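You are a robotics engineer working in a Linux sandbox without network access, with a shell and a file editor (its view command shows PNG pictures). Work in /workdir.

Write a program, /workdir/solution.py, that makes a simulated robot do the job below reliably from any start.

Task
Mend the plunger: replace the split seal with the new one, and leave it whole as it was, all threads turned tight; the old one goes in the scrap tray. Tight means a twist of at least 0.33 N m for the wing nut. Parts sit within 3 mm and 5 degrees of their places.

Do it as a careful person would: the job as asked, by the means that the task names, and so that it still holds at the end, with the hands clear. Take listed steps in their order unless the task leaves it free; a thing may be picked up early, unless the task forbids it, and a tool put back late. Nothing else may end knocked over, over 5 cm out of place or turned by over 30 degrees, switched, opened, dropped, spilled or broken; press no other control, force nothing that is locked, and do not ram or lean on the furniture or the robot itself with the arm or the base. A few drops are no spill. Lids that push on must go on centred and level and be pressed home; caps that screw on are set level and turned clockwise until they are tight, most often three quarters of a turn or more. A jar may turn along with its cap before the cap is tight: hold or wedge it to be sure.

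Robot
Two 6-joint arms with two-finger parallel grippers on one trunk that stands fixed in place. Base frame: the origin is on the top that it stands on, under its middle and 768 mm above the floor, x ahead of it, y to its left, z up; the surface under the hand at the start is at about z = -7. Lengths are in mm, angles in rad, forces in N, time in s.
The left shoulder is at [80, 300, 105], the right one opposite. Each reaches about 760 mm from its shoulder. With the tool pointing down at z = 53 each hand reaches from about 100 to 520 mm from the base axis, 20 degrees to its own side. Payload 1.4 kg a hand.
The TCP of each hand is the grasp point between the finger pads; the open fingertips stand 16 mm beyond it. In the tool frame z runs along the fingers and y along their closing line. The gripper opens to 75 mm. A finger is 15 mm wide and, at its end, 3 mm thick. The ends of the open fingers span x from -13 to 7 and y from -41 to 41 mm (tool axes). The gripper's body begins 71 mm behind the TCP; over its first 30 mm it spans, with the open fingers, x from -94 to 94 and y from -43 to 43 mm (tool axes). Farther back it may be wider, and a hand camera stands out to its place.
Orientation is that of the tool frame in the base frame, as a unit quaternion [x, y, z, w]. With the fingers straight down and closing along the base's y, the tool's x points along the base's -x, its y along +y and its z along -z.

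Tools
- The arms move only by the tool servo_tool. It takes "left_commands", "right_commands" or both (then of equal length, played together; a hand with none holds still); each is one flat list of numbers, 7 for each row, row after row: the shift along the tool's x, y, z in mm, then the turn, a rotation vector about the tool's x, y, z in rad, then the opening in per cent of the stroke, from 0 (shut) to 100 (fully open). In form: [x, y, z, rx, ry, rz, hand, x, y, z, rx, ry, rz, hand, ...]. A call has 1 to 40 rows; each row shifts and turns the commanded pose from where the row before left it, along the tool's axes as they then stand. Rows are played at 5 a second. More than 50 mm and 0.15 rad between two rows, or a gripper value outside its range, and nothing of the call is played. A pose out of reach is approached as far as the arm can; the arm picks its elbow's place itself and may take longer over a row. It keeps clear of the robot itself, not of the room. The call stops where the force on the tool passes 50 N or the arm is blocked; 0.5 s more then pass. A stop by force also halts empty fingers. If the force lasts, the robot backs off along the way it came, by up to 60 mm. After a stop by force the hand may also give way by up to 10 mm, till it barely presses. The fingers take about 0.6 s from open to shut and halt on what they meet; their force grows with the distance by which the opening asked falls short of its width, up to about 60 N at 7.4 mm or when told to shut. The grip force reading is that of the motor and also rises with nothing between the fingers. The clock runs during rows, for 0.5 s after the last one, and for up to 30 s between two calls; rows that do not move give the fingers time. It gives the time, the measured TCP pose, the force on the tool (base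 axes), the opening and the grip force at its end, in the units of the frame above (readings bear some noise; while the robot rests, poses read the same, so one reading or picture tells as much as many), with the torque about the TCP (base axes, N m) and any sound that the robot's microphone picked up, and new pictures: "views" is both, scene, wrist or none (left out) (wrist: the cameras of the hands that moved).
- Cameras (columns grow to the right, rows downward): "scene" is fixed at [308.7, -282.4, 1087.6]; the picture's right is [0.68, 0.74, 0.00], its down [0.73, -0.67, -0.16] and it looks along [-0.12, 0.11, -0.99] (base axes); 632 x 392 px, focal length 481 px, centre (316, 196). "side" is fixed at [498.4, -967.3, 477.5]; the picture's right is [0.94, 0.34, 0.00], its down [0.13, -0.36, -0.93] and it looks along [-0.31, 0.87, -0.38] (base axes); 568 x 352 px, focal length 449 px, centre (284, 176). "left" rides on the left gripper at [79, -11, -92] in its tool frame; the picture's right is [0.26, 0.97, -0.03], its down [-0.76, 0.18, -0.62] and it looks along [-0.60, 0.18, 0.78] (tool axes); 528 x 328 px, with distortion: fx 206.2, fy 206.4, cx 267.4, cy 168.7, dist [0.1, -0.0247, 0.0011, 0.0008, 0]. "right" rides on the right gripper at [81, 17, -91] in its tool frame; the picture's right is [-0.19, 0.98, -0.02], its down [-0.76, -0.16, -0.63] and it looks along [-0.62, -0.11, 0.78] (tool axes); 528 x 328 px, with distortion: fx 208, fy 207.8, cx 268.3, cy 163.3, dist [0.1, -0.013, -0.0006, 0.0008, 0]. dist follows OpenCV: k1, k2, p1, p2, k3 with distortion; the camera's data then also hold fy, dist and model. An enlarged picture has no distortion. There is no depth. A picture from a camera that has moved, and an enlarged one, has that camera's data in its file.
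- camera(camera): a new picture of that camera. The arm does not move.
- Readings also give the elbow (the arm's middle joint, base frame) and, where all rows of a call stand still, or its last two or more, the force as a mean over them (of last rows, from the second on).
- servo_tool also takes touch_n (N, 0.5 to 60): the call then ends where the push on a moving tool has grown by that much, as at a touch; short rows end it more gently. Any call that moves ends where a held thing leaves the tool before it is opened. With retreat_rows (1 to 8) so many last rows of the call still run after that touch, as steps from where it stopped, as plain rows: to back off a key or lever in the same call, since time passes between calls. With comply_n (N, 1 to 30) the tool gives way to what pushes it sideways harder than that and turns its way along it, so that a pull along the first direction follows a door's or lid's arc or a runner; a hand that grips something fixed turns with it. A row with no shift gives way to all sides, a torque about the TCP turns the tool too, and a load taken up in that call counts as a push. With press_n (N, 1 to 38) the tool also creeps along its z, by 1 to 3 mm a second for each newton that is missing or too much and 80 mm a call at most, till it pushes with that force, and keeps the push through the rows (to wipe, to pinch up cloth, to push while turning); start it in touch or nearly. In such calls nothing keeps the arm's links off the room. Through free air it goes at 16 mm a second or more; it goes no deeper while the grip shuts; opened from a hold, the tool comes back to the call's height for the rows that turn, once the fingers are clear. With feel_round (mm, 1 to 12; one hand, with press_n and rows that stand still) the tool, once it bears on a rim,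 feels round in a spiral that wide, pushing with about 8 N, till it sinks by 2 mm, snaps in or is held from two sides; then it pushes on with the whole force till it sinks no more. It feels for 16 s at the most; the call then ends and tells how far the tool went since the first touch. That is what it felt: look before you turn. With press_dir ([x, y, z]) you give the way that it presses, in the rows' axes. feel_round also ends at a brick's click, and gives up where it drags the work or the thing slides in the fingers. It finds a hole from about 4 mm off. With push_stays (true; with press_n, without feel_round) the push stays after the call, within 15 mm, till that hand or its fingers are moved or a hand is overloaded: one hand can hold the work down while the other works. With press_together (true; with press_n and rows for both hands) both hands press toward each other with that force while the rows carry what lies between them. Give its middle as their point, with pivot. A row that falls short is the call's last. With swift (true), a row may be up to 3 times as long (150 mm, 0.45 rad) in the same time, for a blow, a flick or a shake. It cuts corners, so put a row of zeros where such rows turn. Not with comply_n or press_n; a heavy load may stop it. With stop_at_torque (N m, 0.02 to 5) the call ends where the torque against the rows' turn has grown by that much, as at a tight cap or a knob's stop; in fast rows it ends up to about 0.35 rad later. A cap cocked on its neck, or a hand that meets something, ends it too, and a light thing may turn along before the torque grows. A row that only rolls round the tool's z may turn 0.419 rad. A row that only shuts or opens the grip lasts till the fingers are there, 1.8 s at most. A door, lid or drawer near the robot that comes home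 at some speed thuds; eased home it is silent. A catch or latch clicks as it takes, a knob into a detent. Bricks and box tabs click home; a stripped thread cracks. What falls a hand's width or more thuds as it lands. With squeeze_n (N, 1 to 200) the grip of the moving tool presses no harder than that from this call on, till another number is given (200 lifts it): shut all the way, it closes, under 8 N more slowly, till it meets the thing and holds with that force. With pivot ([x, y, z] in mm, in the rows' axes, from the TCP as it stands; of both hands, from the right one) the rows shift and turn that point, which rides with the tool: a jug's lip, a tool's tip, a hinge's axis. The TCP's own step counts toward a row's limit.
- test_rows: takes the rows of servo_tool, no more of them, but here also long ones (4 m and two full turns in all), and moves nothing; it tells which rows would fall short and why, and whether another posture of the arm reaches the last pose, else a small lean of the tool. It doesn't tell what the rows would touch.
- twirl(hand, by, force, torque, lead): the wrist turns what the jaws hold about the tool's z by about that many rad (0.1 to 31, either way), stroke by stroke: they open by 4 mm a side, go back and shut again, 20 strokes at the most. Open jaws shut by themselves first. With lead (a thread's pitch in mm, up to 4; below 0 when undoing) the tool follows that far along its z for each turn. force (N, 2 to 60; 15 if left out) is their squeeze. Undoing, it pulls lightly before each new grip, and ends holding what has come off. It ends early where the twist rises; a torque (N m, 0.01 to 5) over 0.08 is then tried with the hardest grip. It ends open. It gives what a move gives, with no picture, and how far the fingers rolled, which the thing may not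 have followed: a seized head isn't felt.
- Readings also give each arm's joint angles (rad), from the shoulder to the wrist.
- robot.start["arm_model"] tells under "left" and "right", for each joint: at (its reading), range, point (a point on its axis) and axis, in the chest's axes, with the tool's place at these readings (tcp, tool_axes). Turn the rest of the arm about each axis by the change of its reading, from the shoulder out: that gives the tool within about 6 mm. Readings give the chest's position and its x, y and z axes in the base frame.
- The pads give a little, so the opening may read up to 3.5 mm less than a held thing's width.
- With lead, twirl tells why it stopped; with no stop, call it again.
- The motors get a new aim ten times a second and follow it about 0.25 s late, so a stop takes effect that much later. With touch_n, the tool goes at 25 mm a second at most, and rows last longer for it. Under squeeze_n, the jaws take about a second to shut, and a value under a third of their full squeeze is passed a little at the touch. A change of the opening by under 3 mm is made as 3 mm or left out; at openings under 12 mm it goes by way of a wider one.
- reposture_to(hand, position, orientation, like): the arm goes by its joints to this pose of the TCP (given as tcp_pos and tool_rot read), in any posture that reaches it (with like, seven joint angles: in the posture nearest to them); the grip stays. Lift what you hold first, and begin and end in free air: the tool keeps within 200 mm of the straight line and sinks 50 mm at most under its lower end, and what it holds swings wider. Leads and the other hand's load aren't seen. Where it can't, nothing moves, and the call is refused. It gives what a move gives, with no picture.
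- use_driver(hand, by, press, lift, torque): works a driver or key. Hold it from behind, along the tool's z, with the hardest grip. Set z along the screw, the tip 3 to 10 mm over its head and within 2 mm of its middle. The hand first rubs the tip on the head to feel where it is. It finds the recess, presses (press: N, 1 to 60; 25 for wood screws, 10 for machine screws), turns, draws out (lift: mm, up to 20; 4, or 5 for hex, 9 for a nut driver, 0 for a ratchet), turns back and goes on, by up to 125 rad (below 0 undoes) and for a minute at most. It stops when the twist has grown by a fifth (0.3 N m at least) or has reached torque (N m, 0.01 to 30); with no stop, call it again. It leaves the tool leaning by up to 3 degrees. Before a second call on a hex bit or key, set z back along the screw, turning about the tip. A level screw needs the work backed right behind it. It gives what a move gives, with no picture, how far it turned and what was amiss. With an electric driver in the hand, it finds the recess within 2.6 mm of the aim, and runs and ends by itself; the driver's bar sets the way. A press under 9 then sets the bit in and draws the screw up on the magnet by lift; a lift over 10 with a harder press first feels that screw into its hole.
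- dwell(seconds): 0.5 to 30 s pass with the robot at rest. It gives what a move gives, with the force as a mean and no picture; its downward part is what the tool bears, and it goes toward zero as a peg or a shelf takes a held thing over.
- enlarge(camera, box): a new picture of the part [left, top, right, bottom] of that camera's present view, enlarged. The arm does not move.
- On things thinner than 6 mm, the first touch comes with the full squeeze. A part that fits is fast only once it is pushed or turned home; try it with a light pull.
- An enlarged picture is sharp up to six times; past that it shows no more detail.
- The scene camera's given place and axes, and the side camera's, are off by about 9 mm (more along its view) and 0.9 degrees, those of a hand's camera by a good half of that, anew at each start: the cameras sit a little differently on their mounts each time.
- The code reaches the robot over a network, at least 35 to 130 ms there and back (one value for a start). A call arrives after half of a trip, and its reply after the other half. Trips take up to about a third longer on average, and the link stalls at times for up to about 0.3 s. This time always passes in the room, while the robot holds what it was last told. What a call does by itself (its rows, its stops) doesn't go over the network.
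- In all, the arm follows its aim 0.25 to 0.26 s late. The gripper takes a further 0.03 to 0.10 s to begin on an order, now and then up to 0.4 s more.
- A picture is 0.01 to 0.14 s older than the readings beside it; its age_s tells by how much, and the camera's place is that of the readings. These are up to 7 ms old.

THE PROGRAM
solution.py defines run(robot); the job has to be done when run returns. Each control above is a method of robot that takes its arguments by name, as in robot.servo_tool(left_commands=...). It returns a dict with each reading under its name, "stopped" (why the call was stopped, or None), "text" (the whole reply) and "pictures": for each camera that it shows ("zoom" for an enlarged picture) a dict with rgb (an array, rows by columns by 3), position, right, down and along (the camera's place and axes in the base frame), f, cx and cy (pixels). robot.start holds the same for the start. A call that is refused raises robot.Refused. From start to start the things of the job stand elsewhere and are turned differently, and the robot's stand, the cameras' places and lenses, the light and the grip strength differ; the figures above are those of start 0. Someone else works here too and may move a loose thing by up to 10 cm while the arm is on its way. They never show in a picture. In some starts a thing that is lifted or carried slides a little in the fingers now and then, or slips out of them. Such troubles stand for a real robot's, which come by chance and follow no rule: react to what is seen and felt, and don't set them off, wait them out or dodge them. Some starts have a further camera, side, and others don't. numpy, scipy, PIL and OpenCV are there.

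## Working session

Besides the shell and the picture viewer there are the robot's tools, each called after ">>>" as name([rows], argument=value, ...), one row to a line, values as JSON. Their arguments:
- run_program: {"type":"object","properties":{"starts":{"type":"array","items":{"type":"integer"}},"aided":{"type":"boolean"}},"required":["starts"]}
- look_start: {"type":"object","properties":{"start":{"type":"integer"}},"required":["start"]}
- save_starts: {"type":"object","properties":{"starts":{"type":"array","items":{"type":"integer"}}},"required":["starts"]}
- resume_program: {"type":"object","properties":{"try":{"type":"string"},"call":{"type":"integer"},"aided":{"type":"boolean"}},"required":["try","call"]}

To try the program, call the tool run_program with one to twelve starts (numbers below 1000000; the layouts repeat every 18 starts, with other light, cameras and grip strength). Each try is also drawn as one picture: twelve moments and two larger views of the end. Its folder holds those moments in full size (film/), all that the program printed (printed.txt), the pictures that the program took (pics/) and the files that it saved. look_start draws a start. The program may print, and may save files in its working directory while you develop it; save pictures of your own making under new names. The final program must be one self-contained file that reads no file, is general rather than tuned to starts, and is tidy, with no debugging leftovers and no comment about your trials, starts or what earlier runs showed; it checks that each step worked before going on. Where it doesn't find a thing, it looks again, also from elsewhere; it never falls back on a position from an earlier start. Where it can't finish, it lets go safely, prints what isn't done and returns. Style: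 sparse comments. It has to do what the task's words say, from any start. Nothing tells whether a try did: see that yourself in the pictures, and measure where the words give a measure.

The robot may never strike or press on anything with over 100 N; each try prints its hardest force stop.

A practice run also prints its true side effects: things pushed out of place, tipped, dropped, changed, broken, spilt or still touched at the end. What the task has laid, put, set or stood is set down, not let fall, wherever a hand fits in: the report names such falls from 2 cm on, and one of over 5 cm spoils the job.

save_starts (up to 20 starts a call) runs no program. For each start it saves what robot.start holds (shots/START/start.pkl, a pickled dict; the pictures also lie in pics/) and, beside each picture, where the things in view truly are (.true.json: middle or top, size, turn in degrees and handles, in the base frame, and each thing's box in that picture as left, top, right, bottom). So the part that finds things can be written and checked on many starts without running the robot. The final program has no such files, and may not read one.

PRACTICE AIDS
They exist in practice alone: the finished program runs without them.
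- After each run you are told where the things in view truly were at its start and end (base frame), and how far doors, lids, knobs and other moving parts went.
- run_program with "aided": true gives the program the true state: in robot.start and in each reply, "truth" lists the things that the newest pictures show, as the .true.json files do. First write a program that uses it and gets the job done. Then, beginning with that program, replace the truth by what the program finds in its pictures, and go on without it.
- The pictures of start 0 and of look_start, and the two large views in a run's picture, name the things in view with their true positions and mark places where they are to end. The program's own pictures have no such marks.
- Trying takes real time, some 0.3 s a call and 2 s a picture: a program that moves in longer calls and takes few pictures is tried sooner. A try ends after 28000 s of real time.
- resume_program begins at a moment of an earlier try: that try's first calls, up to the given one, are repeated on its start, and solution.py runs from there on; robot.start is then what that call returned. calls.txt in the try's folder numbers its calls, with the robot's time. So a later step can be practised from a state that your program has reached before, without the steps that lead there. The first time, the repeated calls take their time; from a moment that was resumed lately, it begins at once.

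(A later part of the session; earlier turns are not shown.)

```bash
cd /workdir && cat src/a0_debug.py src/a_math.py src/b_edges.py
```

```text
import pickle as _pk, os as _os, time as _time
_LOG=[]; _F=[]
def say(*a):
    if not _F: _F.append(open('log.txt','w'))
    import numpy as np
    np.set_printoptions(precision=2, suppress=True, linewidth=220)
    print(*a,file=_F[0],flush=True)
def six(g): return f"[{g[0]:.1f} {g[1]:.1f} {g[2]:.1f} | {g[3]/DEG:.1f} {g[4]/DEG:.1f} {g[5]/DEG:.1f}]"
def trace(a,n,o):
    import sys
    f=sys._getframe(1); names=[]
    while f and len(names)<2:
        if f.f_code.co_name not in('send','follow','move'): names.append(f.f_code.co_name)
        f=f.f_back
    r=a.reply; known=('time_s','left_','right_','chest','left joints','right joints','stopped')
    extra=' / '.join(l for l in r['text'].split('\n') if not l.startswith(known))
    say(f"   #{_CALLS[0]} t={r['time_s']:.0f} {'<'.join(names)} n={n} p={a.T[:3,3].round(1)} roll={a.roll(a.T)/DEG:.0f} err={six(gap(a.aim,a.read))} F={a.force} T={a.torque} w={a.width} g={r[a.side+'_grip_force']} {o or ''} {r['stopped'] or ''} {extra}")
_CALLS=[0]
class Spy:
    def __init__(s,r): s._r=r; s.start=r.start; s.Refused=r.Refused; s.truth={t['name']:t for t in r.start.get('truth',[])}
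    def __getattr__(s,k):
        f=getattr(s._r,k)
        def g(**kw):
            _CALLS[0]+=1; r=f(**kw)
            s.truth.update({t['name']:t for t in r.get('truth') or []})
            return r
        return g
def keep(tag,**kw):
    with open('keep.pkl','ab') as f: _pk.dump((tag,_CALLS[0],kw),f)
def draw(view,bodies=(),k=1,clouds=()):
    im=(255*(cv2.resize(view.rgb,None,fx=k,fy=k,interpolation=cv2.INTER_CUBIC)/255)**.75).astype(np.uint8)
    if bodies:
        e=Outline(view,bodies)
        for u,kind in zip(e.pixels,e.kinds): cv2.circle(im,tuple(np.rint(((u+.5)*k-.5)*16).astype(int).tolist()),12,[(0,255,0),(255,0,0),(0,120,255),(255,0,255)][kind],-1,cv2.LINE_AA,4)
    for P in clouds: cv2.polylines(im,[cv2.convexHull(np.rint(view.project(P)*k).astype(np.int32))],True,(0,255,255),1)
    return im
def shot(tag,view,bodies=(),clouds=()):
    _LOG.append(1); cv2.imwrite(f'v{len(_LOG):03d}_{_CALLS[0]}_{tag.replace(" ","")}.jpg',draw(view,bodies,1,clouds)[...,::-1],[cv2.IMWRITE_JPEG_QUALITY,90])
"""Mend the plunger: wing nut and follower off, split seal to the tray, new seal, follower and nut on."""

import itertools

import cv2
import numpy as np
from scipy.optimize import least_squares
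from scipy.spatial import ConvexHull
from scipy.spatial.transform import Rotation

X, Y, Z = np.eye(3)
DEG = np.pi / 180


class Trouble(Exception):
    """A step did not work."""


# ---------------------------------------------------------------- geometry

def unit(v):
    return v / (np.linalg.norm(v, axis=-1, keepdims=True) + 1e-12)


def norm(v):
    return float(np.linalg.norm(v))


def wrap(angle, period=2 * np.pi):
    return (angle + period / 2) % period - period / 2


def rot(v):
    return Rotation.from_rotvec(v).as_matrix()


def rotvec(R):
    return Rotation.from_matrix(R[:3, :3]).as_rotvec()


def pose(p=(0, 0, 0), R=np.eye(3)):
    T = np.tile(np.eye(4), np.shape(R)[:-2] + (1, 1))
    T[..., :3, :3], T[..., :3, 3] = R, p
    return T


def spin(angle):
    return pose(R=rot(Z * angle))


def about(p, turn):
    """The motion that turns by one or many rotation vectors about the point p."""
    return pose(p, rot(turn)) @ pose(-p)


def inv(T):
    return pose(-T[:3, :3].T @ T[:3, 3], T[:3, :3].T)


def apply(T, P):
    return np.asarray(P) @ T[:3, :3].T + T[:3, 3]


def nudge(T, d):
    """Shift T by d[:3] and turn it about its own origin by d[3:], both in the outer axes."""
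    d = np.r_[d, np.zeros(6 - len(d))]
    return pose(T[:3, 3] + d[:3], rot(d[3:]) @ T[:3, :3])


def gap(A, B):
    """The nudge that takes A to B."""
    return np.r_[B[:3, 3] - A[:3, 3], rotvec(B[:3, :3] @ A[:3, :3].T)]


def heading(T):
    return np.arctan2(T[1, 0], T[0, 0])


def slope(T):
    return np.arccos(np.clip(T[2, 2], -1, 1))


def swing(a, b):
    """The shortest rotation vector from direction a to direction b."""
    c = np.cross(a, b)
    return unit(c) * np.arctan2(norm(c), a @ b)


def levelled(T):
    return nudge(T, np.r_[0, 0, 0, swing(T[:3, 2], Z)])


def between(A, B, step, turn):
    """Poses along the straight way from A to B, B included."""
    d = gap(A, B)
    n = int(max(norm(d[:3]) / step, norm(d[3:]) / turn)) + 1
    return [nudge(A, d * (k + 1) / n) for k in range(n)]


def rings(*circles, count=12):
    """Points on circles about the z axis, each given as (radius, height)."""
    a = np.arange(count) * 2 * np.pi / count
    return np.vstack([np.c_[r * np.cos(a), r * np.sin(a), z + 0 * a] for r, z in circles])


def evolve(merit, crowd, rounds, tries=1500):
    """A seeded random search for the highest merit; returns the last crowd, best first, and its best merit."""
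    dice = np.random.default_rng(0)
    for _ in range(rounds):
        merits = merit(crowd)
        elite = crowd[np.argsort(-merits)[:50]]
        a, b, c = elite[dice.integers(50, size=(3, tries))]
        crowd = np.vstack([elite, a + (b - c) * dice.uniform(0.1, 0.9, (tries, 1))])
    return crowd, float(merits.max())


def scatter(x, count=4500):
    return x + np.random.default_rng(0).normal(size=(count, len(x))) * np.linspace(0.3, 1.4, count)[:, None]


# ---------------------------------------------------------------- shapes and their edges in pictures

UNSEEN = 0.35  # what an edge point out of sight scores
ANY, WARM, COOL, DARK = range(4)  # how the inner side of an outline differs from what lies behind it
CONTRAST = np.array([[0, 0, 0], [0, 0.9, 0.7], [0, -0.9, -0.7], [-1, 0, 0]], np.float32)


class Shape:
    """Edges to look for in pictures, and the solids that hide them."""

    def __init__(self):
        self.table = np.zeros((0, 14))
        self.drums, self.solids = [], []

    def add(self, P, along, face1, face2, kind, crease):
        columns = [np.broadcast_to(c, P.shape) for c in (P, along, face1, face2)]
        self.table = np.vstack([self.table, np.c_[np.hstack(columns), np.tile([kind, crease], (len(P), 1))]])

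    def lathe(self, profile, kind=ANY):
        """A solid about the z axis; profile lists (radius, height, edge points) anticlockwise."""
        corners = np.array(profile, float)[:, :2]
        sides = np.roll(corners, -1, 0) - corners
        faces = unit(sides[:, ::-1] * [1, -1])
        for k, (r, z, n) in enumerate(profile):
            a = np.linspace(0, 2 * np.pi, n, endpoint=False)
            out = np.c_[np.cos(a), np.sin(a), 0 * a]
            self.add(r * out + z * Z, np.cross(Z, out), *(f[0] * out + f[1] * Z for f in faces[[k - 1, k]]), kind, 1)
            if sides[k, 1] > 7 and (n or profile[k + 1][2]):
                self.drums.append((corners[k], sides[k], kind))
        section = cv2.fillPoly(np.zeros((600, 200), np.uint8), [np.rint(corners * 4 + [0, 4]).astype(np.int32)], 1)
        self.solids.append(lambda P: section[np.clip(P[..., 2] * 4 + 4.5, 0, 599).astype(int), np.minimum(
            np.hypot(P[..., 0], P[..., 1]) * 4 + 0.5, 199).astype(int)] > 0)
        return self

    def prism(self, foot, top, counts=(0, 0, 0), kind=ANY):
        """A convex solid between two anticlockwise polygons; counts are edge points for foot, top and sides."""
        foot, top = np.array(foot, float), np.array(top, float)
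        up = unit(np.cross(foot[1] - foot[0], foot[2] - foot[1]))
        faces = unit(np.cross(np.roll(foot, -1, 0) - foot, top - foot))
        for ring, cap, n in zip((foot, top), (-up, up), counts):
            for a, b, face in zip(ring, np.roll(ring, -1, 0), faces):
                self.add(np.linspace(a, b, n + 2)[1:-1], unit(b - a), cap, face, kind, 0)
        for k, (a, b) in enumerate(zip(foot, top)):
            self.add(np.linspace(a, b, counts[2] + 2)[1:-1], unit(b - a), faces[k - 1], faces[k], kind, 0)
        planes = np.vstack([faces, -up, up])
        levels = (planes * np.vstack([foot, foot[0], top[0]])).sum(1)
        self.solids.append(lambda P: (P @ planes.T < levels).all(-1))
        return self

    def edges(self, eye):
        """Points, tangents, outward directions, kinds, and which points face an eye at that place."""
        P, along, face1, face2, rest = np.split(self.table, [3, 6, 9, 12], axis=1)
        front1, front2 = (((eye - P) * face).sum(1) > 0 for face in (face1, face2))
        rim = front1 != front2
        parts = [(P, along, face1 + face2, np.where(rim, rest[:, 0], ANY), rim | (front1 & (rest[:, 1] > 0)))]
        for corner, side, kind in self.drums:
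            rz = np.linspace(corner, corner + side, 7)[1:-1]
            share = (corner[0] + side[0] / side[1] * (eye[2] - corner[1])) / (np.hypot(*eye[:2]) + 1e-9)
            for sign in (-1, 1):
                a = np.arctan2(eye[1], eye[0]) + sign * np.arccos(np.clip(share, -1, 1))
                out = np.tile([np.cos(a), np.sin(a), 0], (5, 1))
                parts.append((rz[:, :1] * out + rz[:, 1:] * Z, unit(side[0] * out + side[1] * Z), out,
                              np.full(5, kind), np.full(5, abs(share) < 0.9)))
        return [np.concatenate(column) for column in zip(*parts)]


class Body:
    def __init__(self, shape, T, scale=(1, 1, 1)):
        self.shape, self.out = shape, T @ np.diag([*scale, 1])
        self.back = np.linalg.inv(self.out)

    def edges(self, eye):
        P, along, outward, kinds, facing = self.shape.edges(apply(self.back, eye[:3, 3]))
        return apply(self.out, P), along @ self.out[:3, :3].T, outward @ self.out[:3, :3].T, kinds, facing

    def holds(self, P):
        local = apply(self.back, P)
        return np.any([inside(local) for inside in self.shape.solids], axis=0)


def in_sight(P, eye, bodies):
    steps = np.r_[1.2, np.arange(2.5, 60, 2), np.arange(62, 150, 4)]
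    march = P[:, None] + unit(eye[:3, 3] - P)[:, None] * steps[:, None]
    free = np.ones(len(P), bool)
    for body in bodies:
        if body.shape.solids:
            free[free] = ~body.holds(march[free]).any(1)
    return free


def camera_pose(picture):
    axes = np.array([picture[k] for k in ("right", "down", "along")]).T
    return pose(picture["position"], Rotation.from_matrix(axes).as_matrix())


class View:
    """An enlarged picture, which has no distortion; screens are bodies that may hide others in it."""

    def __init__(self, picture, eye, screens=()):
        self.eye, self.screens = eye, list(screens)
        self.f, self.centre = picture["f"], np.array([picture["cx"], picture["cy"]]) - 0.5
        self.rgb = np.ascontiguousarray(picture["rgb"], np.uint8)
        self.size = np.array(self.rgb.shape[1::-1])
        self.hidden = np.zeros(self.rgb.shape[:2], bool)
        r, g, b = cv2.split(np.log(cv2.GaussianBlur(self.rgb.astype(np.float32), (0, 0), 0.8) + 40))
        self.tones = cv2.merge([(r + g + b) / 3, r - g, (r + g) / 2 - b])

    def project(self, P):
        local = apply(inv(self.eye), P)
        return self.centre + self.f * local[..., :2] / np.maximum(local[..., 2:], 1)

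    def grain(self, P):
        """Millimetres a pixel at these points."""
        return apply(inv(self.eye), P)[..., 2] / self.f

    def on_level(self, pixels, z):
        flat = (np.asarray(pixels, float) - self.centre) / self.f
        rays = np.concatenate([flat, np.ones_like(flat[..., :1])], -1) @ self.eye[:3, :3].T
        return self.eye[:3, 3] + rays * (z - self.eye[2, 3]) / np.minimum(rays[..., 2:], -1e-3)

    def ground(self, z):
        return self.on_level(np.dstack(np.meshgrid(*map(np.arange, self.size))), z)

    def covered(self, clouds):
        """The pixels that the convex hulls of these point clouds cover."""
        mask = np.zeros(self.hidden.shape, np.uint8)
        for P in clouds:
            P = P[self.grain(P) * self.f > 10]
            if len(P):
                cv2.fillConvexPoly(mask, cv2.convexHull(np.rint(self.project(P)).astype(np.int32)), 1)
        return mask > 0

    def shows(self, pixels, margin=3):
        return ((pixels >= margin) & (pixels < self.size - margin)).all(-1)

    def steps_across(self, edge, reach):
        """Offsets and strengths of the four clearest steps in tone along each normal of an outline."""
        offsets = np.arange(-reach - 2, reach + 3)
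        line = edge.pixels[:, None] + offsets[:, None] * edge.normals[:, None]
        aside = (edge.normals[:, ::-1] * [-1, 1])[:, None]
        tones = sum(cv2.remap(self.tones, (line + k * aside).astype(np.float32), None, cv2.INTER_LINEAR,
                              borderMode=cv2.BORDER_REPLICATE) for k in (-2.4, -1.2, 0, 1.2, 2.4)) / 5
        fall = tones[:, :-2] - tones[:, 2:]
        rise = np.where(edge.kinds[:, None] == ANY, np.linalg.norm(fall, axis=2),
                        2 * (fall * CONTRAST[edge.kinds][:, None]).sum(2))
        before, here, after = rise[:, :-2], rise[:, 1:-1], rise[:, 2:]
        peaks = np.where((here >= before) & (here > after) & (here > 0.03), here, 0)
        exact = offsets[2:-2] + 0.5 * (after - before) / np.maximum(2 * here - before - after, 1e-6)
        best = np.argsort(-peaks, axis=1)[:, :4]
        return np.take_along_axis(exact, best, 1), np.take_along_axis(peaks, best, 1)

    def edge_maps(self, kinds, slack):
        """By kind and by sixteen directions, how clear such an edge lies within slack pixels; at half size."""
        tones = cv2.GaussianBlur(self.tones, (0, 0), 0.7)
        gx, gy = (cv2.Sobel(tones, -1, k, 1 - k, scale=0.25)[::2, ::2] for k in (1, 0))
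        disc = cv2.getStructuringElement(cv2.MORPH_ELLIPSE, (2 * int(round(slack / 2.5)) + 1,) * 2)
        maps = np.zeros((4, 16, *gx.shape[:2]), np.float32)
        for kind in set(kinds):
            if kind == ANY:
                xx, yy, xy = (gx * gx).sum(2), (gy * gy).sum(2), (gx * gy).sum(2)
                size, facing, period = np.sqrt(xx + yy), 0.5 * np.arctan2(2 * xy, xx - yy), np.pi
            else:
                u, v = -gx @ CONTRAST[kind], -gy @ CONTRAST[kind]
                size, facing, period = 2 * np.hypot(u, v), np.arctan2(v, u), 2 * np.pi
            clear = np.clip((size - 0.025) / 0.12, 0, 1)
            for k in range(16):
                near = clear * np.clip(1.3 - np.abs(wrap(facing - k * np.pi / 8, period)) / 0.4, 0, 1)
                maps[kind, k] = cv2.GaussianBlur(cv2.dilate(near.astype(np.float32), disc), (0, 0), slack / 4 + 0.3)
        maps[..., self.hidden[::2, ::2]] = UNSEEN
        return maps


class Outline:
    """The edge points of some bodies that a view shows."""

    def __init__(self, view, bodies):
        P, along, outward, kinds, facing = map(np.concatenate, zip(*(body.edges(view.eye) for body in bodies)))
        pixels, grain = view.project(P), view.grain(P)
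        index = np.flatnonzero(facing & view.shows(pixels) & (grain * view.f > 20))
        index = index[in_sight(P[index] + 0.4 * unit(outward[index]), view.eye, [*bodies, *view.screens])]
        along, outward = (view.project(P[index] + 0.1 * v[index]) - pixels[index] for v in (along, outward))
        normals = unit(along)[:, ::-1] * [-1, 1]
        self.normals = normals * np.where((normals * outward).sum(1) < 0, -1, 1)[:, None]
        self.sectors = np.rint(np.arctan2(self.normals[:, 1], self.normals[:, 0]) * 8 / np.pi).astype(int) % 16
        self.view, self.index, self.points, self.pixels = view, index, P[index], pixels[index]
        self.kinds, self.grain = kinds[index].astype(int), grain[index]

    def share_met(self, within=0.5):
        """The share of the points that have an edge within so many millimetres."""
        if len(self.index) < 12:
            return 0.0
        width = np.maximum(within / self.grain, 1.2)
        offsets, strength = self.view.steps_across(self, int(width.max()) + 2)
        return float(((np.abs(offsets) < width[:, None]) & (strength > 0.045)).any(1).mean())


def sweep(view, choices, reach, slack):
    """Slide each choice of bodies over the picture; lists (score, its number, its level shift), best first."""
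    edges = [(k, edge) for k, edge in enumerate(Outline(view, bodies) for bodies in choices) if len(edge.index) > 12]
    if not edges:
        return []
    grain = np.median(edges[0][1].grain)
    n = int(reach / grain / 2) + 1
    maps = view.edge_maps(np.concatenate([edge.kinds for _, edge in edges]), slack / grain)
    maps = np.pad(maps, [(0, 0), (0, 0), (n, n), (n, n)], constant_values=UNSEEN)
    found = []
    for k, edge in edges:
        total = sum(maps[kind, sector, v:v + 2 * n + 1, u:u + 2 * n + 1]
                    for kind, sector, (u, v) in zip(edge.kinds, edge.sectors, np.rint(edge.pixels / 2).astype(int)))
        _, score, _, cell = cv2.minMaxLoc(total)
        middle = np.median(edge.points, axis=0)
        there = view.on_level(view.project(middle) + 2 * (np.array(cell) - n), middle[2])
        found.append((score / len(edge.index), k, there - middle))
    return sorted(found, key=lambda entry: -entry[0])


def outlines(views, build, spread, x):
    """The outlines of build(x), each with the slopes of its pixels against x, in units of the spread."""
    bodies, shifted = build(x), [build(x + 1e-3 * step) for step in np.diag(spread)]
    found = []
    for view in views:
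        edge = Outline(view, bodies)
        if len(edge.index) > 5:
            moved = [np.vstack([body.edges(view.eye)[0] for body in other])[edge.index] for other in shifted]
            found.append((edge, (view.project(moved) - edge.pixels) / 1e-3))
    return found


def search(view, build, spread, slacks=(5, 2.5, 1.2)):
    """A rough x for fit()."""
    spread = np.asarray(spread, float)
    x = np.zeros(len(spread))
    crowd = scatter(x)
    for slack in slacks:
        for edge, slopes in outlines([view], build, spread, x):
            maps = view.edge_maps(edge.kinds, slack / np.median(edge.grain))
            rows, columns = maps.shape[2:]
            pixels, slopes = edge.pixels.astype(np.float32), slopes.astype(np.float32)

            def merit(tried):
                steps = (tried - x / spread).astype(np.float32)
                u, v = ((pixels[:, k] + steps @ slopes[..., k] + 1).astype(np.int32) >> 1 for k in (0, 1))
                inside = (u >= 0) & (u < columns) & (v >= 0) & (v < rows)
                cells = ((edge.kinds * 16 + edge.sectors) * rows + v) * columns + u
                return np.where(inside, maps.take(cells, mode="clip"), UNSEEN).mean(1) - 0.002 * (tried ** 2).sum(1)

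            crowd, _ = evolve(merit, crowd, 4)
            x = crowd[0] * spread
    return x


def fit(views, build, spread, x, reaches=(1.6, 0.9, 0.5)):
    """Refine x, which lies about zero with the given spread, till the bodies build(x) lie on the pictures' edges."""
    spread, x = np.asarray(spread, float), np.array(x, float)
    for reach in reaches:
        parts = []
        for edge, slopes in outlines(views, build, spread, x):
            width = np.maximum(reach / edge.grain, 1.2 + min(reach, 2))
            parts.append(((slopes * edge.normals).sum(2).T, width, *edge.view.steps_across(edge, int(width.max()) + 2)))
        if not parts:
            break
        slopes, width, offsets, strength = map(np.concatenate, zip(*parts))
        strength = strength / (strength + 0.1)
        step, rows = np.zeros(len(x)), np.arange(len(width))
        for narrowing in (1, 1, 1, 0.8, 0.8, 0.6, 0.6, 0.6):
            misses = offsets - (slopes @ step)[:, None]
            trust = strength / (1 + (misses / (0.7 * narrowing * width[:, None])) ** 2) ** 2
            pick = trust.argmax(1)
            weight = trust[rows, pick] / (0.7 * width) ** 2
            step = np.linalg.solve(slopes.T @ (slopes * weight[:, None]) + np.eye(len(x)),
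                                   slopes.T @ (weight * offsets[rows, pick]) - x / spread)
        x += step * spread
    return x


def locate(views, build, spread, slacks=(5, 2.5, 1.2), within=0.5):
    """The x for which build(x) suits the views best, and the share of its edges that the first view bears out."""
    x = fit(views, build, spread, search(views[0], build, spread, slacks), within * np.array([3.2, 1.8, 1]))
    return x, Outline(views[0], build(x)).share_met(within)
```

```bash
cd /workdir && cat src/c_shapes.py src/d_arm.py src/e_bench.py
```

```text
# ---------------------------------------------------------------- the things, at a nominal size

OBLONG = np.array([[1, 1, 1], [-1, 1, 1], [-1, -1, 1], [1, -1, 1.0]])
TIP = 16.0
STROKE = 75.0
STUD_TOP = 109.0
PITCH = 1.5
# z, back, front and thickness, in tool axes
FINGER = [(-45.3, -50.3, 6.85, 21.4), (-11.1, -25.2, 6.5, 7.6), (2.6, -16.5, 6.5, 5.15), (15, -5.3, 6.75, 2.7),
          (TIP, -3.9, 6.3, 2.55)]
WING = np.array([(8, 0, 2), (16.7, 0, 4.7), (21.95, 0, 12.2), (21.3, 0, 16.1), (19.55, 0, 18.85), (13, 0, 19.05),
                 (8, 0, 9)])


def block(length, width, low, high):
    return np.vstack([OBLONG * [length / 2, width / 2, z] for z in (low, high)])


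def stand_shape():
    shape = Shape().prism(OBLONG * [68.85, 41.9, 1.7], OBLONG * [68.85, 41.9, 10.5], (24, 24, 0), WARM)
    head = apply(spin(90 * DEG), rings((6.15, 0), count=6))
    for bolt in OBLONG * [55.7, 28.85, 0]:
        shape.prism(bolt + head + 12 * Z, bolt + head + 15.3 * Z, (3, 3, 0), COOL)
    shape.prism(OBLONG * [31.6, 20.9, 11], OBLONG * [31.6, 20.9, 27.7], (8, 8, 0), COOL)
    return shape.lathe([(0, 28, 0), (10, 28, 0), (11, 41, 0), (25.2, 63, 0), (25.2, 66.2, 48), (23.5, 68, 0),
                        (8.5, 68, 0), (8.5, 83.6, 0), (5.4, 91.8, 0), (5.4, 108.1, 12), (4.65, STUD_TOP, 16),
                        (0, STUD_TOP, 0)])


def nut_shape():
    shape = Shape().lathe([(5.65, 0.35, 0), (10.2, 0.35, 24), (10.2, 10.7, 32), (9.5, 11.6, 0), (6.75, 11.6, 20),
                           (5.65, 10.35, 20)])
    for flip in ([1, 1, 1], [-1, -1, 1]):
        shape.prism((WING + 2.45 * Y) * flip, (WING - 2.45 * Y) * flip, (4, 4, 3))
    return shape


def finger_shape(side):
    shape = Shape()
    cuts = [np.array([[back, 0, z], [front, 0, z], [front, side * thick, z], [back, side * thick, z]])[::side]
            for z, back, front, thick in FINGER]
    for foot, top, counts in zip(cuts, cuts[1:], [(0, 0, 12), (0, 0, 14), (0, 0, 12), (0, 4, 3)]):
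        shape.prism(foot, top, counts, DARK)
    return shape


STAND = stand_shape()
NUT = nut_shape()
SEAL = Shape().lathe([(9.05, 0, 0), (26.7, 1.8, 40), (27.8, 16.1, 60), (25.3, 16.1, 60), (23.9, 3.45, 0),
                      (9.05, 3.45, 28)])
FOLLOWER = Shape().lathe([(9.1, 0, 0), (22.85, 0, 0), (22.85, 4.05, 60), (14.95, 6, 0), (14.95, 24.05, 40),
                          (14, 25.5, 0), (10.25, 25.5, 28), (9.1, 23.3, 28)])
TRAY = Shape().prism(OBLONG * [60, 49, 2], OBLONG * [64, 53, 25], (16, 16, 0), WARM)
FINGERS = {side: finger_shape(side) for side in (1, -1)}


def fingers(T, width):
    return [Body(shape, T @ pose(side * width / 2 * Y)) for side, shape in FINGERS.items()]


# ---------------------------------------------------------------- the arms

JOINTS = [0, 1, 3, 4, 5, 6]
DOWN = np.diag([-1.0, 1, -1])
# balls (x, y, z, radius) that cover the gripper's body, its camera and the wrist, in tool axes
HAND = [(x, y, -86, 15) for x in (-79, -44, -9) for y in (-30, 30)] + [
    (80, 13, -91, 21), (80, -13, -91, 21), (35, 0, -112, 18), (-44, 0, -130, 42), (-65, 0, -172, 50),
    (-50, 0, -235, 50)]


class Chain:
    """The kinematics of one arm, for one posture or many."""

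    def __init__(self, start, side):
        model, chest = start["arm_model"][side], np.array(start["chest position"])
        self.signs = np.array([model["axis"][0][2] if k in (0, 5, 6) else 1 for k in JOINTS])
        self.at = np.array(model["at"])[JOINTS] * self.signs
        self.limits = np.sort(np.array(model["range"])[JOINTS].T * self.signs, axis=0)
        self.points = np.array(model["point"])[JOINTS] + chest
        self.axes = unit(np.array(model["axis"])[JOINTS]) * self.signs[:, None]
        self.home = pose(model["tcp"] + chest, Rotation.from_matrix(np.array(model["tool_axes"]).T).as_matrix())
        self.foot = self.points[0] * [1, 1, 0]
        self.crosses = np.cross(np.eye(3), self.axes[:, None])

    def links(self, q):
        """How each link has moved from the model's posture."""
        angles = (q - self.at)[..., None, None]
        R = np.eye(3) + np.sin(angles) * self.crosses + (1 - np.cos(angles)) * (self.crosses @ self.crosses)
        moves = pose(self.points - (R @ self.points[..., None])[..., 0], R)
        for k in range(1, 6):
            moves[..., k, :, :] = moves[..., k - 1, :, :] @ moves[..., k, :, :]
        return moves

    def tool(self, q):
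        return self.links(q)[..., 5, :, :] @ self.home

    def bearing(self, p):
        return np.arctan2(p[..., 1] - self.foot[1], p[..., 0] - self.foot[0])

    def solve(self, T):
        """Joint angles for a tool pose, regardless of their limits; NaN where it is out of reach."""
        pitch_axis, side_axis, roll_axis = self.axes[3:]
        wrist = self.points[5] + roll_axis * ((self.points[4] - self.points[5]) @ roll_axis)
        corners = (np.vstack([self.points[1:4], wrist]) - self.foot) @ (np.cross(pitch_axis, Z) + 1j * Z)
        upper, fore, hand = np.diff(corners)
        motion = T @ inv(self.home)
        there = motion[..., :3, :3] @ wrist + motion[..., :3, 3]
        slew = self.bearing(there) - self.bearing(self.foot + np.cross(pitch_axis, Z))
        before = np.array([side_axis, pitch_axis, np.cross(side_axis, pitch_axis)])
        after = np.array([side_axis, np.cross(roll_axis, side_axis), roll_axis]).T
        R = before @ rot(-slew[..., None] * Z) @ motion[..., :3, :3] @ after
        pitch, roll = np.arctan2(R[..., 0, 2], R[..., 2, 2]), np.arctan2(R[..., 1, 0], R[..., 1, 1])
        side = np.arcsin(pitch_axis @ roll_axis) - np.arcsin(np.clip(R[..., 1, 2], -1, 1))
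        span = (np.linalg.norm((there - self.foot)[..., :2], axis=-1) + 1j * there[..., 2]
                - hand * np.exp(-1j * pitch) - corners[0])
        cosine = (abs(span) ** 2 - abs(upper) ** 2 - abs(fore) ** 2) / (2 * abs(upper * fore))
        elbow = np.arccos(np.where(abs(cosine) < 1, cosine, np.nan)) - np.angle(upper / fore)
        shoulder = np.angle((upper + fore * np.exp(-1j * np.nan_to_num(elbow))) / span)
        q = self.at + np.stack([slew, shoulder, elbow, pitch - shoulder - elbow, side, roll], -1)
        q[..., 5] = wrap(q[..., 5])
        return q


class Arm:
    """One arm, moved in true poses: its joints truly stand at their readings plus the offsets."""

    def __init__(self, robot, side):
        self.robot, self.side, self.chain = robot, side, Chain(robot.start, side)
        self.foot, self.offsets = self.chain.foot, np.zeros(6)
        self.take(robot.start)
        self.aim, self.opening = self.read, self.width
        self.mount = inv(self.read) @ camera_pose(robot.start["pictures"][side])

    def take(self, reply):
        def get(name):
            return np.array(reply[f"{self.side}_{name}"], float)
        self.reply = reply
        self.read = pose(get("tcp_pos"), Rotation.from_quat(get("tool_rot")).as_matrix())
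        self.q = self.chain.solve(self.read)
        if np.isnan(self.q).any():
            self.q = get("joint angles")[JOINTS] * self.chain.signs
        self.width, self.force, self.torque = float(get("width")), get("wrist_force"), get("torque")

    def true(self, q):
        return self.chain.tool(q + self.offsets)

    @property
    def T(self):
        return self.true(self.q)

    @property
    def goal(self):
        q = self.chain.solve(self.aim)
        return self.T if np.isnan(q).any() else self.true(q)

    def joints(self, T):
        return self.chain.solve(np.asarray(T)) - self.offsets

    def reaches(self, T):
        q, (low, high) = self.joints(T), self.chain.limits
        return ((q > low + [0.03, 0.03, 0.45, 0.03, 0.03, 0.03]) & (q < high - 0.03)).all(-1)

    def radius(self, p):
        return norm((p - self.foot)[:2])

    def upright(self, p, roll=0.0):
        """The tool pointing down with its tips at p, rolled from the line that leads away from the arm's foot."""
        return pose(p + TIP * Z, rot(Z * (self.chain.bearing(p) + roll)) @ DOWN)

    def roll(self, T):
        return wrap(heading(levelled(T @ pose(R=DOWN))) - self.chain.bearing(T[:3, 3]))

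    def eased(self, T):
        """T, leaning outwards about the fingertips as little as the arm needs."""
        tips = apply(T, TIP * Z)
        axis = unit(np.cross(tips - self.foot, Z))
        leaning = about(tips, np.arange(85)[:, None] * DEG * axis) @ T
        return leaning[self.reaches(leaning).argmax()]

    def balls(self, q, width, load=()):
        """Centres and radii of balls that cover the arm and the points that it carries, for each posture."""
        local = [(x, side * (width + thick) / 2, min(z, TIP - thick / 2), thick / 2) for side in (1, -1)
                 for z, back, front, thick in FINGER for x in np.linspace(back + thick / 2, front - thick / 2, 3)]
        local = np.array(local + HAND + [(*p, 0) for p in load])
        moves = self.chain.links(np.atleast_2d(q) + self.offsets)
        tool = moves[:, 5] @ self.chain.home
        hand = local[:, :3] @ tool[:, :3, :3].swapaxes(1, 2) + tool[:, None, :3, 3]
        joints = (moves[..., :3, :3] @ self.chain.points[..., None])[..., 0] + moves[..., :3, 3]
        limbs = [np.linspace(joints[:, k], joints[:, k + 1], 5, endpoint=False, axis=1) for k in (1, 2)]
        return np.concatenate([hand, *limbs], 1), np.r_[local[:, 3], np.full(5, 40), np.full(5, 50)]

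    def rows(self, aims):
        """Rows for poses as the arm reads them, and the poses that the rounded rows lead to."""
        rows, ends = [], [self.aim]
        for aim in aims:
            step = inv(ends[-1]) @ aim
            shift, turn = step[:3, 3].round(1), rotvec(step).round(3)
            rows.append([*shift, *turn, np.clip(self.opening / STROKE * 100, 0, 100)])
            ends.append(ends[-1] @ pose(shift, rot(turn)))
        return {f"{self.side}_commands": np.ravel(rows).tolist()}, ends[-1]

    def hindrance(self, postures):
        """The robot's own objection to these postures, if it has one."""
        aims = self.chain.tool(np.asarray(postures))
        text = self.robot.test_rows(**self.rows(aims[::-1][::len(aims) // 40 + 1][::-1])[0])["text"]
        return text if "short" in text else None

    def send(self, aims, **options):
        """Play poses as the arm reads them. Returns why the arm did not get through, if it did not."""
        aims = [T for A, B in zip([self.aim, *aims], aims) for T in between(A, B, 45, 0.145)]
        for k in range(0, len(aims), 40):
            commands, end = self.rows(aims[k:k + 40])
            self.take(self.robot.servo_tool(**commands, **options))
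            self.aim = end
            trace(self, len(aims), options)  # DEBUG
            short = "out of reach" in self.reply["text"] and norm(gap(self.aim, self.read)[:3]) > 3
            if self.reply["stopped"] or short:
                self.aim = self.read
                return self.reply["stopped"] or "out of reach"
        return None

    def follow(self, poses, **options):
        postures, (low, high) = self.joints(poses), self.chain.limits
        if not ((postures > low - 0.2) & (postures < high + 0.2)).all():
            raise Trouble("the arm cannot reach")
        return self.send(self.chain.tool(np.clip(postures, low + 0.01, high - 0.01)), **options)

    def move(self, T, step=10.0, turn=0.12, **options):
        return self.follow([self.eased(way) for way in between(self.goal, T, step, turn)], **options)

    def resync(self, share=1.0):
        """In free air, count what sag and friction leave of the way as a lasting offset of the commands."""
        self.aim = nudge(self.aim, share * gap(self.aim, self.read) * [1, 1, 1, 0.5, 0.5, 0.5])

    def settle(self, T, within=0.7):
        T = self.eased(T)
        self.move(T)
        taken = np.zeros(3)
        for _ in range(6):
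            miss = gap(self.T, T)[:3]
            taken += miss
            if norm(miss * [1, 1, 0.7]) < within or norm(taken) > 9:
                break
            self.resync(0.8)
            self.move(T)
        return gap(self.T, T)[:3]

    def jaws(self, opening, **options):
        self.opening = opening
        self.send([self.aim] * 2, **options)


# ---------------------------------------------------------------- what is known about the bench

POST, HELD, LYING, LOST = "on the post", "in the hand", "lying loose", "lost"


class Solid:
    """A convex obstacle, padded by so many millimetres."""

    def __init__(self, name, corners, pad=0.0):
        self.name, self.corners, self.pad = name, corners, pad
        self.planes = np.unique(ConvexHull(corners).equations.round(4), axis=0)

    def distance(self, P):
        return (P @ self.planes[:, :3].T + self.planes[:, 3]).max(-1) - self.pad


class Part:
    """A loose part. T is its pose on the plunger, in the tool or on the bench, as its place says.

    Its foot sits at seat on the plunger; the fingertips take it at grip above its foot, where it is that wide.
    It can lie on the bench at the tilts in rests."""

    def __init__(self, name, shape, hull, seat, grip, width, rests):
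        self.name, self.shape, self.hull, self.rests = name, shape, hull, rests
        self.seat, self.grip, self.width, self.height = seat, grip, width, hull[:, 2].max()
        self.place, self.T = LOST, None

    def put(self, place, T):
        self.place, self.T = place, T


class Bench:
    def __init__(self, robot):
        self.arms = [Arm(robot, side) for side in ("right", "left")]
        self.arm = None
        self.W = self.tray = self.leaflet = None
        self.size, self.tray_size, self.level = np.ones(3), np.ones(3), -4.0
        self.tall_things = []
        wings = [(WING + y * Y) * [x, 1, 1] for x in (-1, 1) for y in (-2.45, 2.45)]
        self.nut = Part("wing nut", NUT, np.vstack([rings((10.2, 0), (10.2, 11)), *wings]), 97, 1.8, 20.4,
                        (0, 90, 133, 180))
        self.follower = Part("follower", FOLLOWER, rings((22.9, 0), (22.9, 4), (15, 25.3)), 71.7, 13, 30, (0, 111, 180))
        self.old, self.new = (Part(name, SEAL, rings((26.6, 0), (27.8, 16.1)), 68, 3.5, 55.6, (0, 86, 180))
                              for name in ("split seal", "new seal"))
        self.parts = [self.old, self.new, self.follower, self.nut]

    def at(self, place):
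        return [part for part in self.parts if part.place == place]

    def seat(self, part):
        return pose(part.seat * self.size * Z)

    def pose(self, part):
        return (self.W if part.place == POST else self.arm.T if part.place == HELD else np.eye(4)) @ part.T

    def body(self, part, T):
        return Body(part.shape, T, self.size)

    def hull(self, part, T):
        return apply(T, part.hull * self.size)

    def middle(self, part, T):
        return apply(T, part.height / 2 * self.size * Z)

    def plunger(self, W, parts, taller=1.0):
        size = self.size * [1, 1, taller]
        return [Body(STAND, W, size)] + [Body(p.shape, W @ nudge(p.T, (taller - 1) * p.T[2, 3] * Z), size) for p in parts]

    def tray_corners(self):
        return apply(self.tray, block(128, 106, 0, 26) * self.tray_size)

    def solids(self):
        """Everything that stands on the bench, the arms' moving links aside."""
        solids = [Solid("mast", rings((52, 0), (45, 75))),
                  Solid("mast", np.vstack([rings((28, 0)), rings((28, 600)) - 130 * X]))]
        for arm in self.arms:
            solids += [Solid("foot", arm.foot + block(76, 204, -10, 22) - 20 * np.sign(arm.foot) * Y),
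                       Solid("foot", arm.foot + rings((48, 0), (55, 150)))]
        if self.W is not None:
            crown = (23, 118) if self.nut.place == POST else (16, STUD_TOP)
            for corners in (block(138, 84, 0, 16), block(66, 56, 0, 30), rings((29, 0), (29, 85), crown)):
                solids.append(Solid("plunger", apply(self.W, corners * self.size)))
        if self.tray is not None:
            solids.append(Solid("tray", self.tray_corners()))
        if self.leaflet is not None:
            solids.append(Solid("leaflet", self.leaflet, 5))
        solids += [Solid("tall thing", corners, 10) for corners in self.tall_things]
        return solids + [Solid(part.name, self.hull(part, part.T)) for part in self.at(LYING)]
```

```bash
cd /workdir && cat src/f_scene.py src/g_moves.py
```

```text
# ---------------------------------------------------------------- the scene camera

# the shades of the leaflet's print from its top down, 0 for ink to 9 for paper
PRINT = np.pad([list(map(int, row)) for row in """
867776677777788999 898888799986799977 898699898888898988 984399996699995899 810136986699985899 985227975469975489
899988999899778788 899997996699888888 999899994499201006 998699841379203206 985579841116322237 998788888678888877
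""".split()], 1, constant_values=2)


def zoom(robot, camera, eye, points=None, pad=0.0, screens=()):
    """An enlarged picture of these points with pad millimetres around them, or of the whole view."""
    lens = robot.start["pictures"][camera]
    size = np.array(np.shape(lens["rgb"])[1::-1])
    low, high = 0 * size, size
    if points is not None:
        local = apply(inv(eye), points)
        depth = np.maximum(local[:, 2:], 20)
        pixels, room = local[:, :2] / depth * lens["f"] + [lens["cx"], lens["cy"]], pad * lens["f"] / depth
        low, high = np.clip((pixels - room).min(0), 0, size - 50), np.clip((pixels + room).max(0), 50, size)
    reply = robot.enlarge(camera=camera, box=[int(v) for v in (*low, *high)])
    return View(reply["pictures"]["zoom"], eye, screens)


def blur(image, sigma):
    return cv2.GaussianBlur(image.astype(np.float32), (0, 0), max(sigma, 0.3))


def disc(radius):
    return cv2.getStructuringElement(cv2.MORPH_ELLIPSE, (2 * max(int(round(radius)), 1) + 1,) * 2)


def peaks(image, least, apart):
    """The pixels of an image's local maxima, highest first."""
    v, u = np.nonzero((image > least) & (image == cv2.dilate(image, disc(apart))))
    return np.c_[u, v][np.argsort(-image[v, u])]


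def find_leaflet(view, level):
    """The corners of the leaning leaflet and its stand, or None."""
    grain = view.grain(view.on_level(view.centre, level + 120))
    rows, columns = (np.ravel(k).astype(np.float32) for k in np.indices(PRINT.shape))
    across, up, shades = (columns - 9.5) / 18, (12.5 - rows) / 12, np.ravel(PRINT).astype(np.float32)
    usual, spread = np.array([415, 0.41, 255]), np.array([35, 0.025, 22])

    def sheets(crowd):
        x, y, yaw, width, run, height = crowd.T
        c, s = width * np.cos(yaw), width * np.sin(yaw)
        return np.c_[x, y, level + 0 * x], np.c_[c, s, 0 * x], np.c_[-s * run, c * run, height]

    def likeness(crowd, image):
        foot, side, rise = sheets(crowd)
        axes = np.stack([foot - view.eye[:3, 3], side, rise], 1) @ view.eye[:3, :3]
        u, v, w = (axes[..., k].astype(np.float32) @ np.array([1 + 0 * up, across, up]) for k in range(3))
        found = cv2.remap(image, *((view.f * c / w + middle).astype(np.float32) for c, middle in zip((u, v), view.centre)),
                          cv2.INTER_NEAREST, borderValue=0)
        seen = (found != 0).astype(np.float32)
        n = seen.sum(1) + 1e-3
        mean, shade = found.sum(1) / n, seen @ shades / n
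        spreads = ((found ** 2).sum(1) / n - mean ** 2 + 0.005) * (seen @ shades ** 2 / n - shade ** 2 + 0.5)
        return ((found @ shades / n - mean * shade) / np.sqrt(spreads) * (n / len(shades)) ** 0.3
                - 0.004 * (((crowd[:, 3:] - usual) / spread) ** 2).sum(1))

    dice = np.random.default_rng(0)
    feet = view.on_level(dice.uniform(0, view.size, (80000, 2)), level)
    crowd = np.c_[feet[:, :2], dice.uniform(-np.pi, np.pi, len(feet)), dice.normal(usual, spread / 2, (len(feet), 3))]
    for sigma, rounds in ((14, 2), (8, 14)):
        image = np.where(view.hidden, np.float32(0), blur(view.tones[..., 0], sigma / grain))
        crowd, score = evolve(lambda tried: np.concatenate([likeness(part, image) for part in np.array_split(tried, 20)]),
                              crowd, rounds)
        best = crowd[:1]
        crowd = np.repeat(crowd[:50], 200, 0) + dice.normal(0, [12, 12, 0.07, *spread / 2], (10000, 6))
    foot, side, rise = (v[0] for v in sheets(best))
    say('leaflet', score, best[0])  # DEBUG
    if score < 0.45:
        return None
    return np.array([foot + a * side + b for a in (-0.5, 0.5) for b in (0, rise, rise * [1.15, 1.15, 0])])


class Scene:
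    """Finds things from above. The whole view keeps, for each pixel, the last tones that no arm hid."""

    def __init__(self, robot, bench):
        self.robot, self.bench = robot, bench
        self.eye, self.whole = camera_pose(robot.start["pictures"]["scene"]), None
        self.refresh()

    def view(self, points=None, pad=0.0):
        view = zoom(self.robot, "scene", self.eye, points, pad)
        mask = np.zeros(view.hidden.shape, np.uint8)
        for arm in self.bench.arms:
            (centres,), radii = arm.balls(arm.q, arm.width)
            for pixel, radius in zip(view.project(centres), (radii + 15) / np.maximum(view.grain(centres), 0.1)):
                cv2.circle(mask, [int(v) for v in pixel], int(radius), 1, -1)
        view.hidden = mask > 0
        return view

    def refresh(self):
        view, bench = self.view(), self.bench
        self.middle = view.on_level(view.centre, bench.level)
        self.grain = view.grain(self.middle)
        table = (np.linalg.norm(view.ground(bench.level) - self.middle, axis=2) < 280) & ~view.hidden
        view.tones -= np.median(view.tones[table], axis=0)
        self.latest = view.hidden.copy()
        if self.whole:
            kept = view.hidden & ~self.whole.hidden
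            view.tones[kept] = self.whole.tones[kept]
            view.hidden &= ~kept
        self.whole = view
        leaflet = find_leaflet(view, bench.level)
        bench.leaflet = bench.leaflet if leaflet is None else leaflet
        green = (view.tones[..., 1] < -0.15) & (np.abs(view.tones[..., 2]) < -view.tones[..., 1])
        bench.tall_things = self.columns(green, 290)
        shot('scene', view, clouds=[s.corners for s in bench.solids()])  # DEBUG

    def columns(self, mask, height):
        """The corners of all the room that the blobs of a mask can take up, if they are no higher than that."""
        contours, _ = cv2.findContours(mask.astype(np.uint8), cv2.RETR_EXTERNAL, cv2.CHAIN_APPROX_SIMPLE)
        boxes = [cv2.boxPoints(cv2.minAreaRect(c)) for c in contours if 25 < cv2.contourArea(c) ** 0.5 * self.grain < 400]
        return [np.vstack([self.whole.on_level(box, self.bench.level + z) for z in (0, height)]) for box in boxes]

    def spots(self, image, least, apart, known):
        """Where an image of the whole view peaks within the arms' reach, off the known solids."""
        covered = self.whole.covered([s.corners for s in self.bench.solids() if s.name in known])
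        image = np.where(cv2.dilate(covered.astype(np.uint8), disc(8 / self.grain)) > 0, 0, image).astype(np.float32)
        places = self.whole.on_level(peaks(blur(image, 10 / self.grain), least, apart / self.grain), self.bench.level + 15)
        return [p - 15 * Z for p in places if min(arm.radius(p) for arm in self.bench.arms) < 700
                and norm(p - self.middle) < 600]

    def warmth(self):
        return cv2.morphologyEx(self.whole.tones[..., 1:].sum(2), cv2.MORPH_TOPHAT, disc(80 / self.grain))

    def find_tray(self):
        bench = self.bench
        for p in self.spots(cv2.erode(self.whole.tones[..., 1], disc(20 / self.grain)), 0.17, 90, ["leaflet"])[:3]:
            view = self.view([p], 130)
            poses = [pose(p) @ spin(a) for a in np.arange(0, 180, 10) * DEG]
            for _, k, shift in sweep(view, [[Body(TRAY, T)] for T in poses], 55, 10)[:1]:
                rough = nudge(poses[k], shift)

                def build(x):
                    return [Body(TRAY, nudge(rough, x[:2]) @ spin(x[2]), 1 + x[3:])]

                x, met = locate([view], build, [8, 8, 0.08, 0.1, 0.1, 0.08], (8, 4), 2)
                say('tray', nudge(rough, x[:2])[:3, 3], (1 + x[3:]) * [128, 106, 25], met)  # DEBUG
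                shot('tray', view, build(x))  # DEBUG
                if met > 0.7:
                    bench.tray, bench.tray_size = nudge(rough, x[:2]) @ spin(x[2]), 1 + x[3:]
                    return True
        return False

    def find_plunger(self):
        bench = self.bench
        stack = [bench.old, bench.follower]
        for part in stack:
            part.put(POST, bench.seat(part))
        spots = self.spots(np.minimum(self.warmth(), 0.25), 0.1, 60, ["leaflet", "tray"])
        for p in sorted(spots[:8], key=lambda spot: norm(spot - self.middle))[:5]:
            view = self.view([p], 150)
            choices = [(pose(p) @ spin(a), s) for a in np.arange(0, 180, 7.5) * DEG for s in (0.82, 0.9, 0.98, 1.07)]
            for _, k, shift in sweep(view, [[Body(STAND, T, (s, s, 1))] for T, s in choices], 90, 5)[:1]:
                rough, s = nudge(choices[k][0], shift), choices[k][1]

                def build(x):
                    T, size = nudge(rough, x[:2]) @ spin(x[2]), np.array([s + x[3], s + x[3], 1.03 + x[4]])
                    return [Body(STAND, T, size)] + [Body(b.shape, T @ pose(b.seat * size * Z), size) for b in stack]

                x, met = locate([view], build, [4, 4, 0.06, 0.04, 0.08], (4, 2), 1.1)
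                say('plunger', nudge(rough, x[:2])[:3, 3], s + x[3], 1.03 + x[4], _, met)  # DEBUG
                shot('plunger', view, build(x))  # DEBUG
                if met > 0.62 and not view.hidden[tuple(view.project(rough[:3, 3]).astype(int).clip(0, view.size - 1)[::-1])]:
                    bench.W, bench.size = nudge(rough, x[:2]) @ spin(x[2]), np.array([s + x[3], s + x[3], 1.03 + x[4]])
                    for part in (*stack, bench.nut):
                        part.put(POST, bench.seat(part))
                    return True
        return False

    def find_new_seal(self):
        bench = self.bench
        for p in self.spots(self.warmth(), 0.15, 40, ["leaflet", "tray", "plunger"])[:3]:
            view = self.view([p], 90)
            for _, _, shift in sweep(view, [[bench.body(bench.new, pose(p))]], 30, 3)[:1]:

                def build(x):
                    return [Body(SEAL, nudge(pose(p + shift), x[:2]), bench.size * (1 + x[2]))]

                x, met = locate([view], build, [3, 3, 0.02], (2,), 1.2)
                say('new seal', p + shift, x, met)  # DEBUG
                shot('seal', view, build(x))  # DEBUG
                if met > 0.55:
                    bench.new.put(LYING, nudge(pose(p + shift), x[:2]))
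                    return True
        return False

    def room(self, places):
        """How far the bench was seen bare around each of these places."""
        tones = cv2.medianBlur(self.whole.tones, 5)
        rough = cv2.morphologyEx(tones[..., 0], cv2.MORPH_GRADIENT, disc(2)) > 0.13
        tinted = cv2.erode(np.linalg.norm(tones[..., 1:], axis=2), disc(9 / self.grain)) > 0.055
        bare = np.pad(~(rough | tinted | self.whole.hidden)[1:-1, 1:-1], 1).astype(np.uint8)
        u, v = self.whole.project(places).astype(int).clip(0, self.whole.size - 1).T
        cv2.imwrite('bare.png', bare * 255)  # DEBUG
        return cv2.distanceTransform(bare, cv2.DIST_L2, 5)[v, u] * self.grain

    def align(self, motion):
        """Carry the camera, and what it alone has shown, along with a correction of the plunger's pose."""
        bench = self.bench
        self.eye = self.whole.eye = motion @ self.eye
        bench.tall_things = [apply(motion, corners) for corners in bench.tall_things]
        if bench.leaflet is not None:
            bench.leaflet = apply(motion, bench.leaflet)
        if bench.tray is not None:
            bench.tray = motion @ bench.tray
        for part in bench.at(LYING):
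            part.T = motion @ part.T


# ---------------------------------------------------------------- getting about

HIGH = 165.0  # fingertips this far above the bench pass over all low things


class Planner:
    def __init__(self, bench):
        self.bench = bench

    def gauge(self, arm, skip=(), margin=18.0):
        """A function that tells for each posture how badly it crowds the things around."""
        bench = self.bench
        solids = [solid for solid in bench.solids() if solid.name not in skip]
        load = [p for part in bench.at(HELD) if arm is bench.arm for p in bench.hull(part, part.T)]
        other = bench.arms[bench.arms[0] is arm]
        (others,), other_radii = other.balls(other.q, other.width)

        def crowding(postures):
            centres, radii = arm.balls(postures, max(arm.opening, arm.width), load)
            centres, radii = np.delete(centres, np.s_[-10:-5], 1), np.delete(radii, np.s_[-10:-5])
            gaps = [solid.distance(centres) for solid in solids] + [centres[..., 2] - bench.level + 4]
            gaps.append((np.linalg.norm(centres[:, :, None] - others[::2], axis=3) - other_radii[::2] - 25).min(2))
            gaps = (np.array(gaps) - radii).min(2)
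            return (np.maximum(margin - gaps, 0) ** 2 + 30 * np.maximum(4 - gaps, 0) ** 2).sum(0)

        return crowding

    def choose(self, arm, options, rises=(0,), skip=()):
        """The best of some (pose, cost) that the arm can take, also raised by each of rises."""
        crowding, ranked = self.gauge(arm, skip), []
        for T, cost in options:
            poses = [arm.eased(nudge(T, rise * Z)) for rise in rises]
            if arm.reaches(poses).all():
                lean = np.mean([norm(gap(T, eased)[3:]) for eased in poses]) / DEG
                ranked.append((cost + 25 * lean + crowding(arm.joints(poses)).max(), T, poses))
        for cost, T, poses in sorted(ranked, key=lambda entry: entry[0])[:20]:
            beyond = arm.eased(nudge(poses[0], 7 * unit((arm.foot - T[:3, 3]) * [1, 1, 0]) - 6 * Z))
            if not arm.hindrance(arm.joints([*poses[::-1], beyond])):
                say('choose', T[:3, 3], round(arm.roll(T) / DEG), round(cost), len(ranked))  # DEBUG
                return T
        raise Trouble("the place is out of the arm's reach")

    def route(self, arm, T, height, radius):
        """Postures that rise to a height, draw in to a radius, swing round and come down to T."""
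        legs = []
        for end in (arm.goal, T):
            tips = apply(end, TIP * Z)
            top = nudge(end, max(self.bench.level + height - tips[2], 0) * Z)
            leg = [arm.eased(way) for way in (end, *between(end, top, 25, 1))]
            if arm.radius(tips) > radius:
                inner = arm.foot + (apply(top, TIP * Z) - arm.foot) * [radius / arm.radius(tips), radius / arm.radius(tips), 1]
                leg.append(arm.eased(arm.upright(inner, np.clip(arm.roll(end), -1.7, 1.7))))
            legs.append(leg)
        corners = arm.joints(legs[0] + legs[1][::-1])
        if np.isnan(corners).any():
            return None
        steps = np.maximum(np.linalg.norm(np.diff(arm.true(corners)[:, :3, 3], axis=0), axis=1) / 22,
                           np.abs(np.diff(corners, axis=0)).max(1) / 0.1)
        return np.vstack([np.linspace(a, b, int(n) + 2)[1:] for a, b, n in zip(corners, corners[1:], steps) if n > 0.01]
                         + [corners[-1:]])

    def travel(self, arm, T, skip=(), least=0.0):
        """Take the arm to T by the clearest of a few routes."""
        T, crowding, ranked = arm.eased(T), self.gauge(arm, skip), []
        for height, radius in itertools.product({max(h, least) for h in (0, 50, 75, 105, 135, 155, 180, 220)},
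                                                (1000, 330, 260, 190)):
            route = self.route(arm, T, height, radius)
            if route is not None:
                ranked.append((crowding(route).sum() + 6 * len(route), route))
        for cost, route in sorted(ranked, key=lambda entry: entry[0]):
            if not arm.hindrance(np.clip(route, *arm.chain.limits + [[0.02], [-0.02]])):
                say('travel', T[:3, 3], round(cost), len(route))  # DEBUG
                stop = arm.follow(arm.true(route))
                if stop:
                    raise Trouble(f"the arm was stopped on its way ({stop})")
                arm.resync(0.6)
                return
        raise Trouble("there is no way for the arm")

    def stand_aside(self, arm, places, eye, margin):
        """Move an arm from over these places, as seen from an eye, unless it is clear of them. True if it moved."""
        rays = unit(eye[:3, 3] - places)

        def cover(T):
            (centres,), radii = arm.balls(arm.joints(arm.eased(T)), arm.width)
            gaps = (np.linalg.norm(np.cross(centres[:, None] - places, rays), axis=2) - radii[:, None]).min(0)
            return np.clip(margin - gaps, 0, margin).mean() / margin

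        now = cover(arm.T)
        poses = [arm.upright(arm.foot + [r * np.cos(a), r * np.sin(a), self.bench.level + HIGH])
                 for r in (200, 290) for a in np.arange(-90, 91, 10) * DEG]
        if now < 0.01 or min(map(cover, poses)) > 0.7 * now:
            return False
        options = [(T, 3000 * cover(T) / now + norm(gap(arm.T, T)[:3])) for T in poses]
        self.travel(arm, self.choose(arm, options), least=HIGH)
        return True
```

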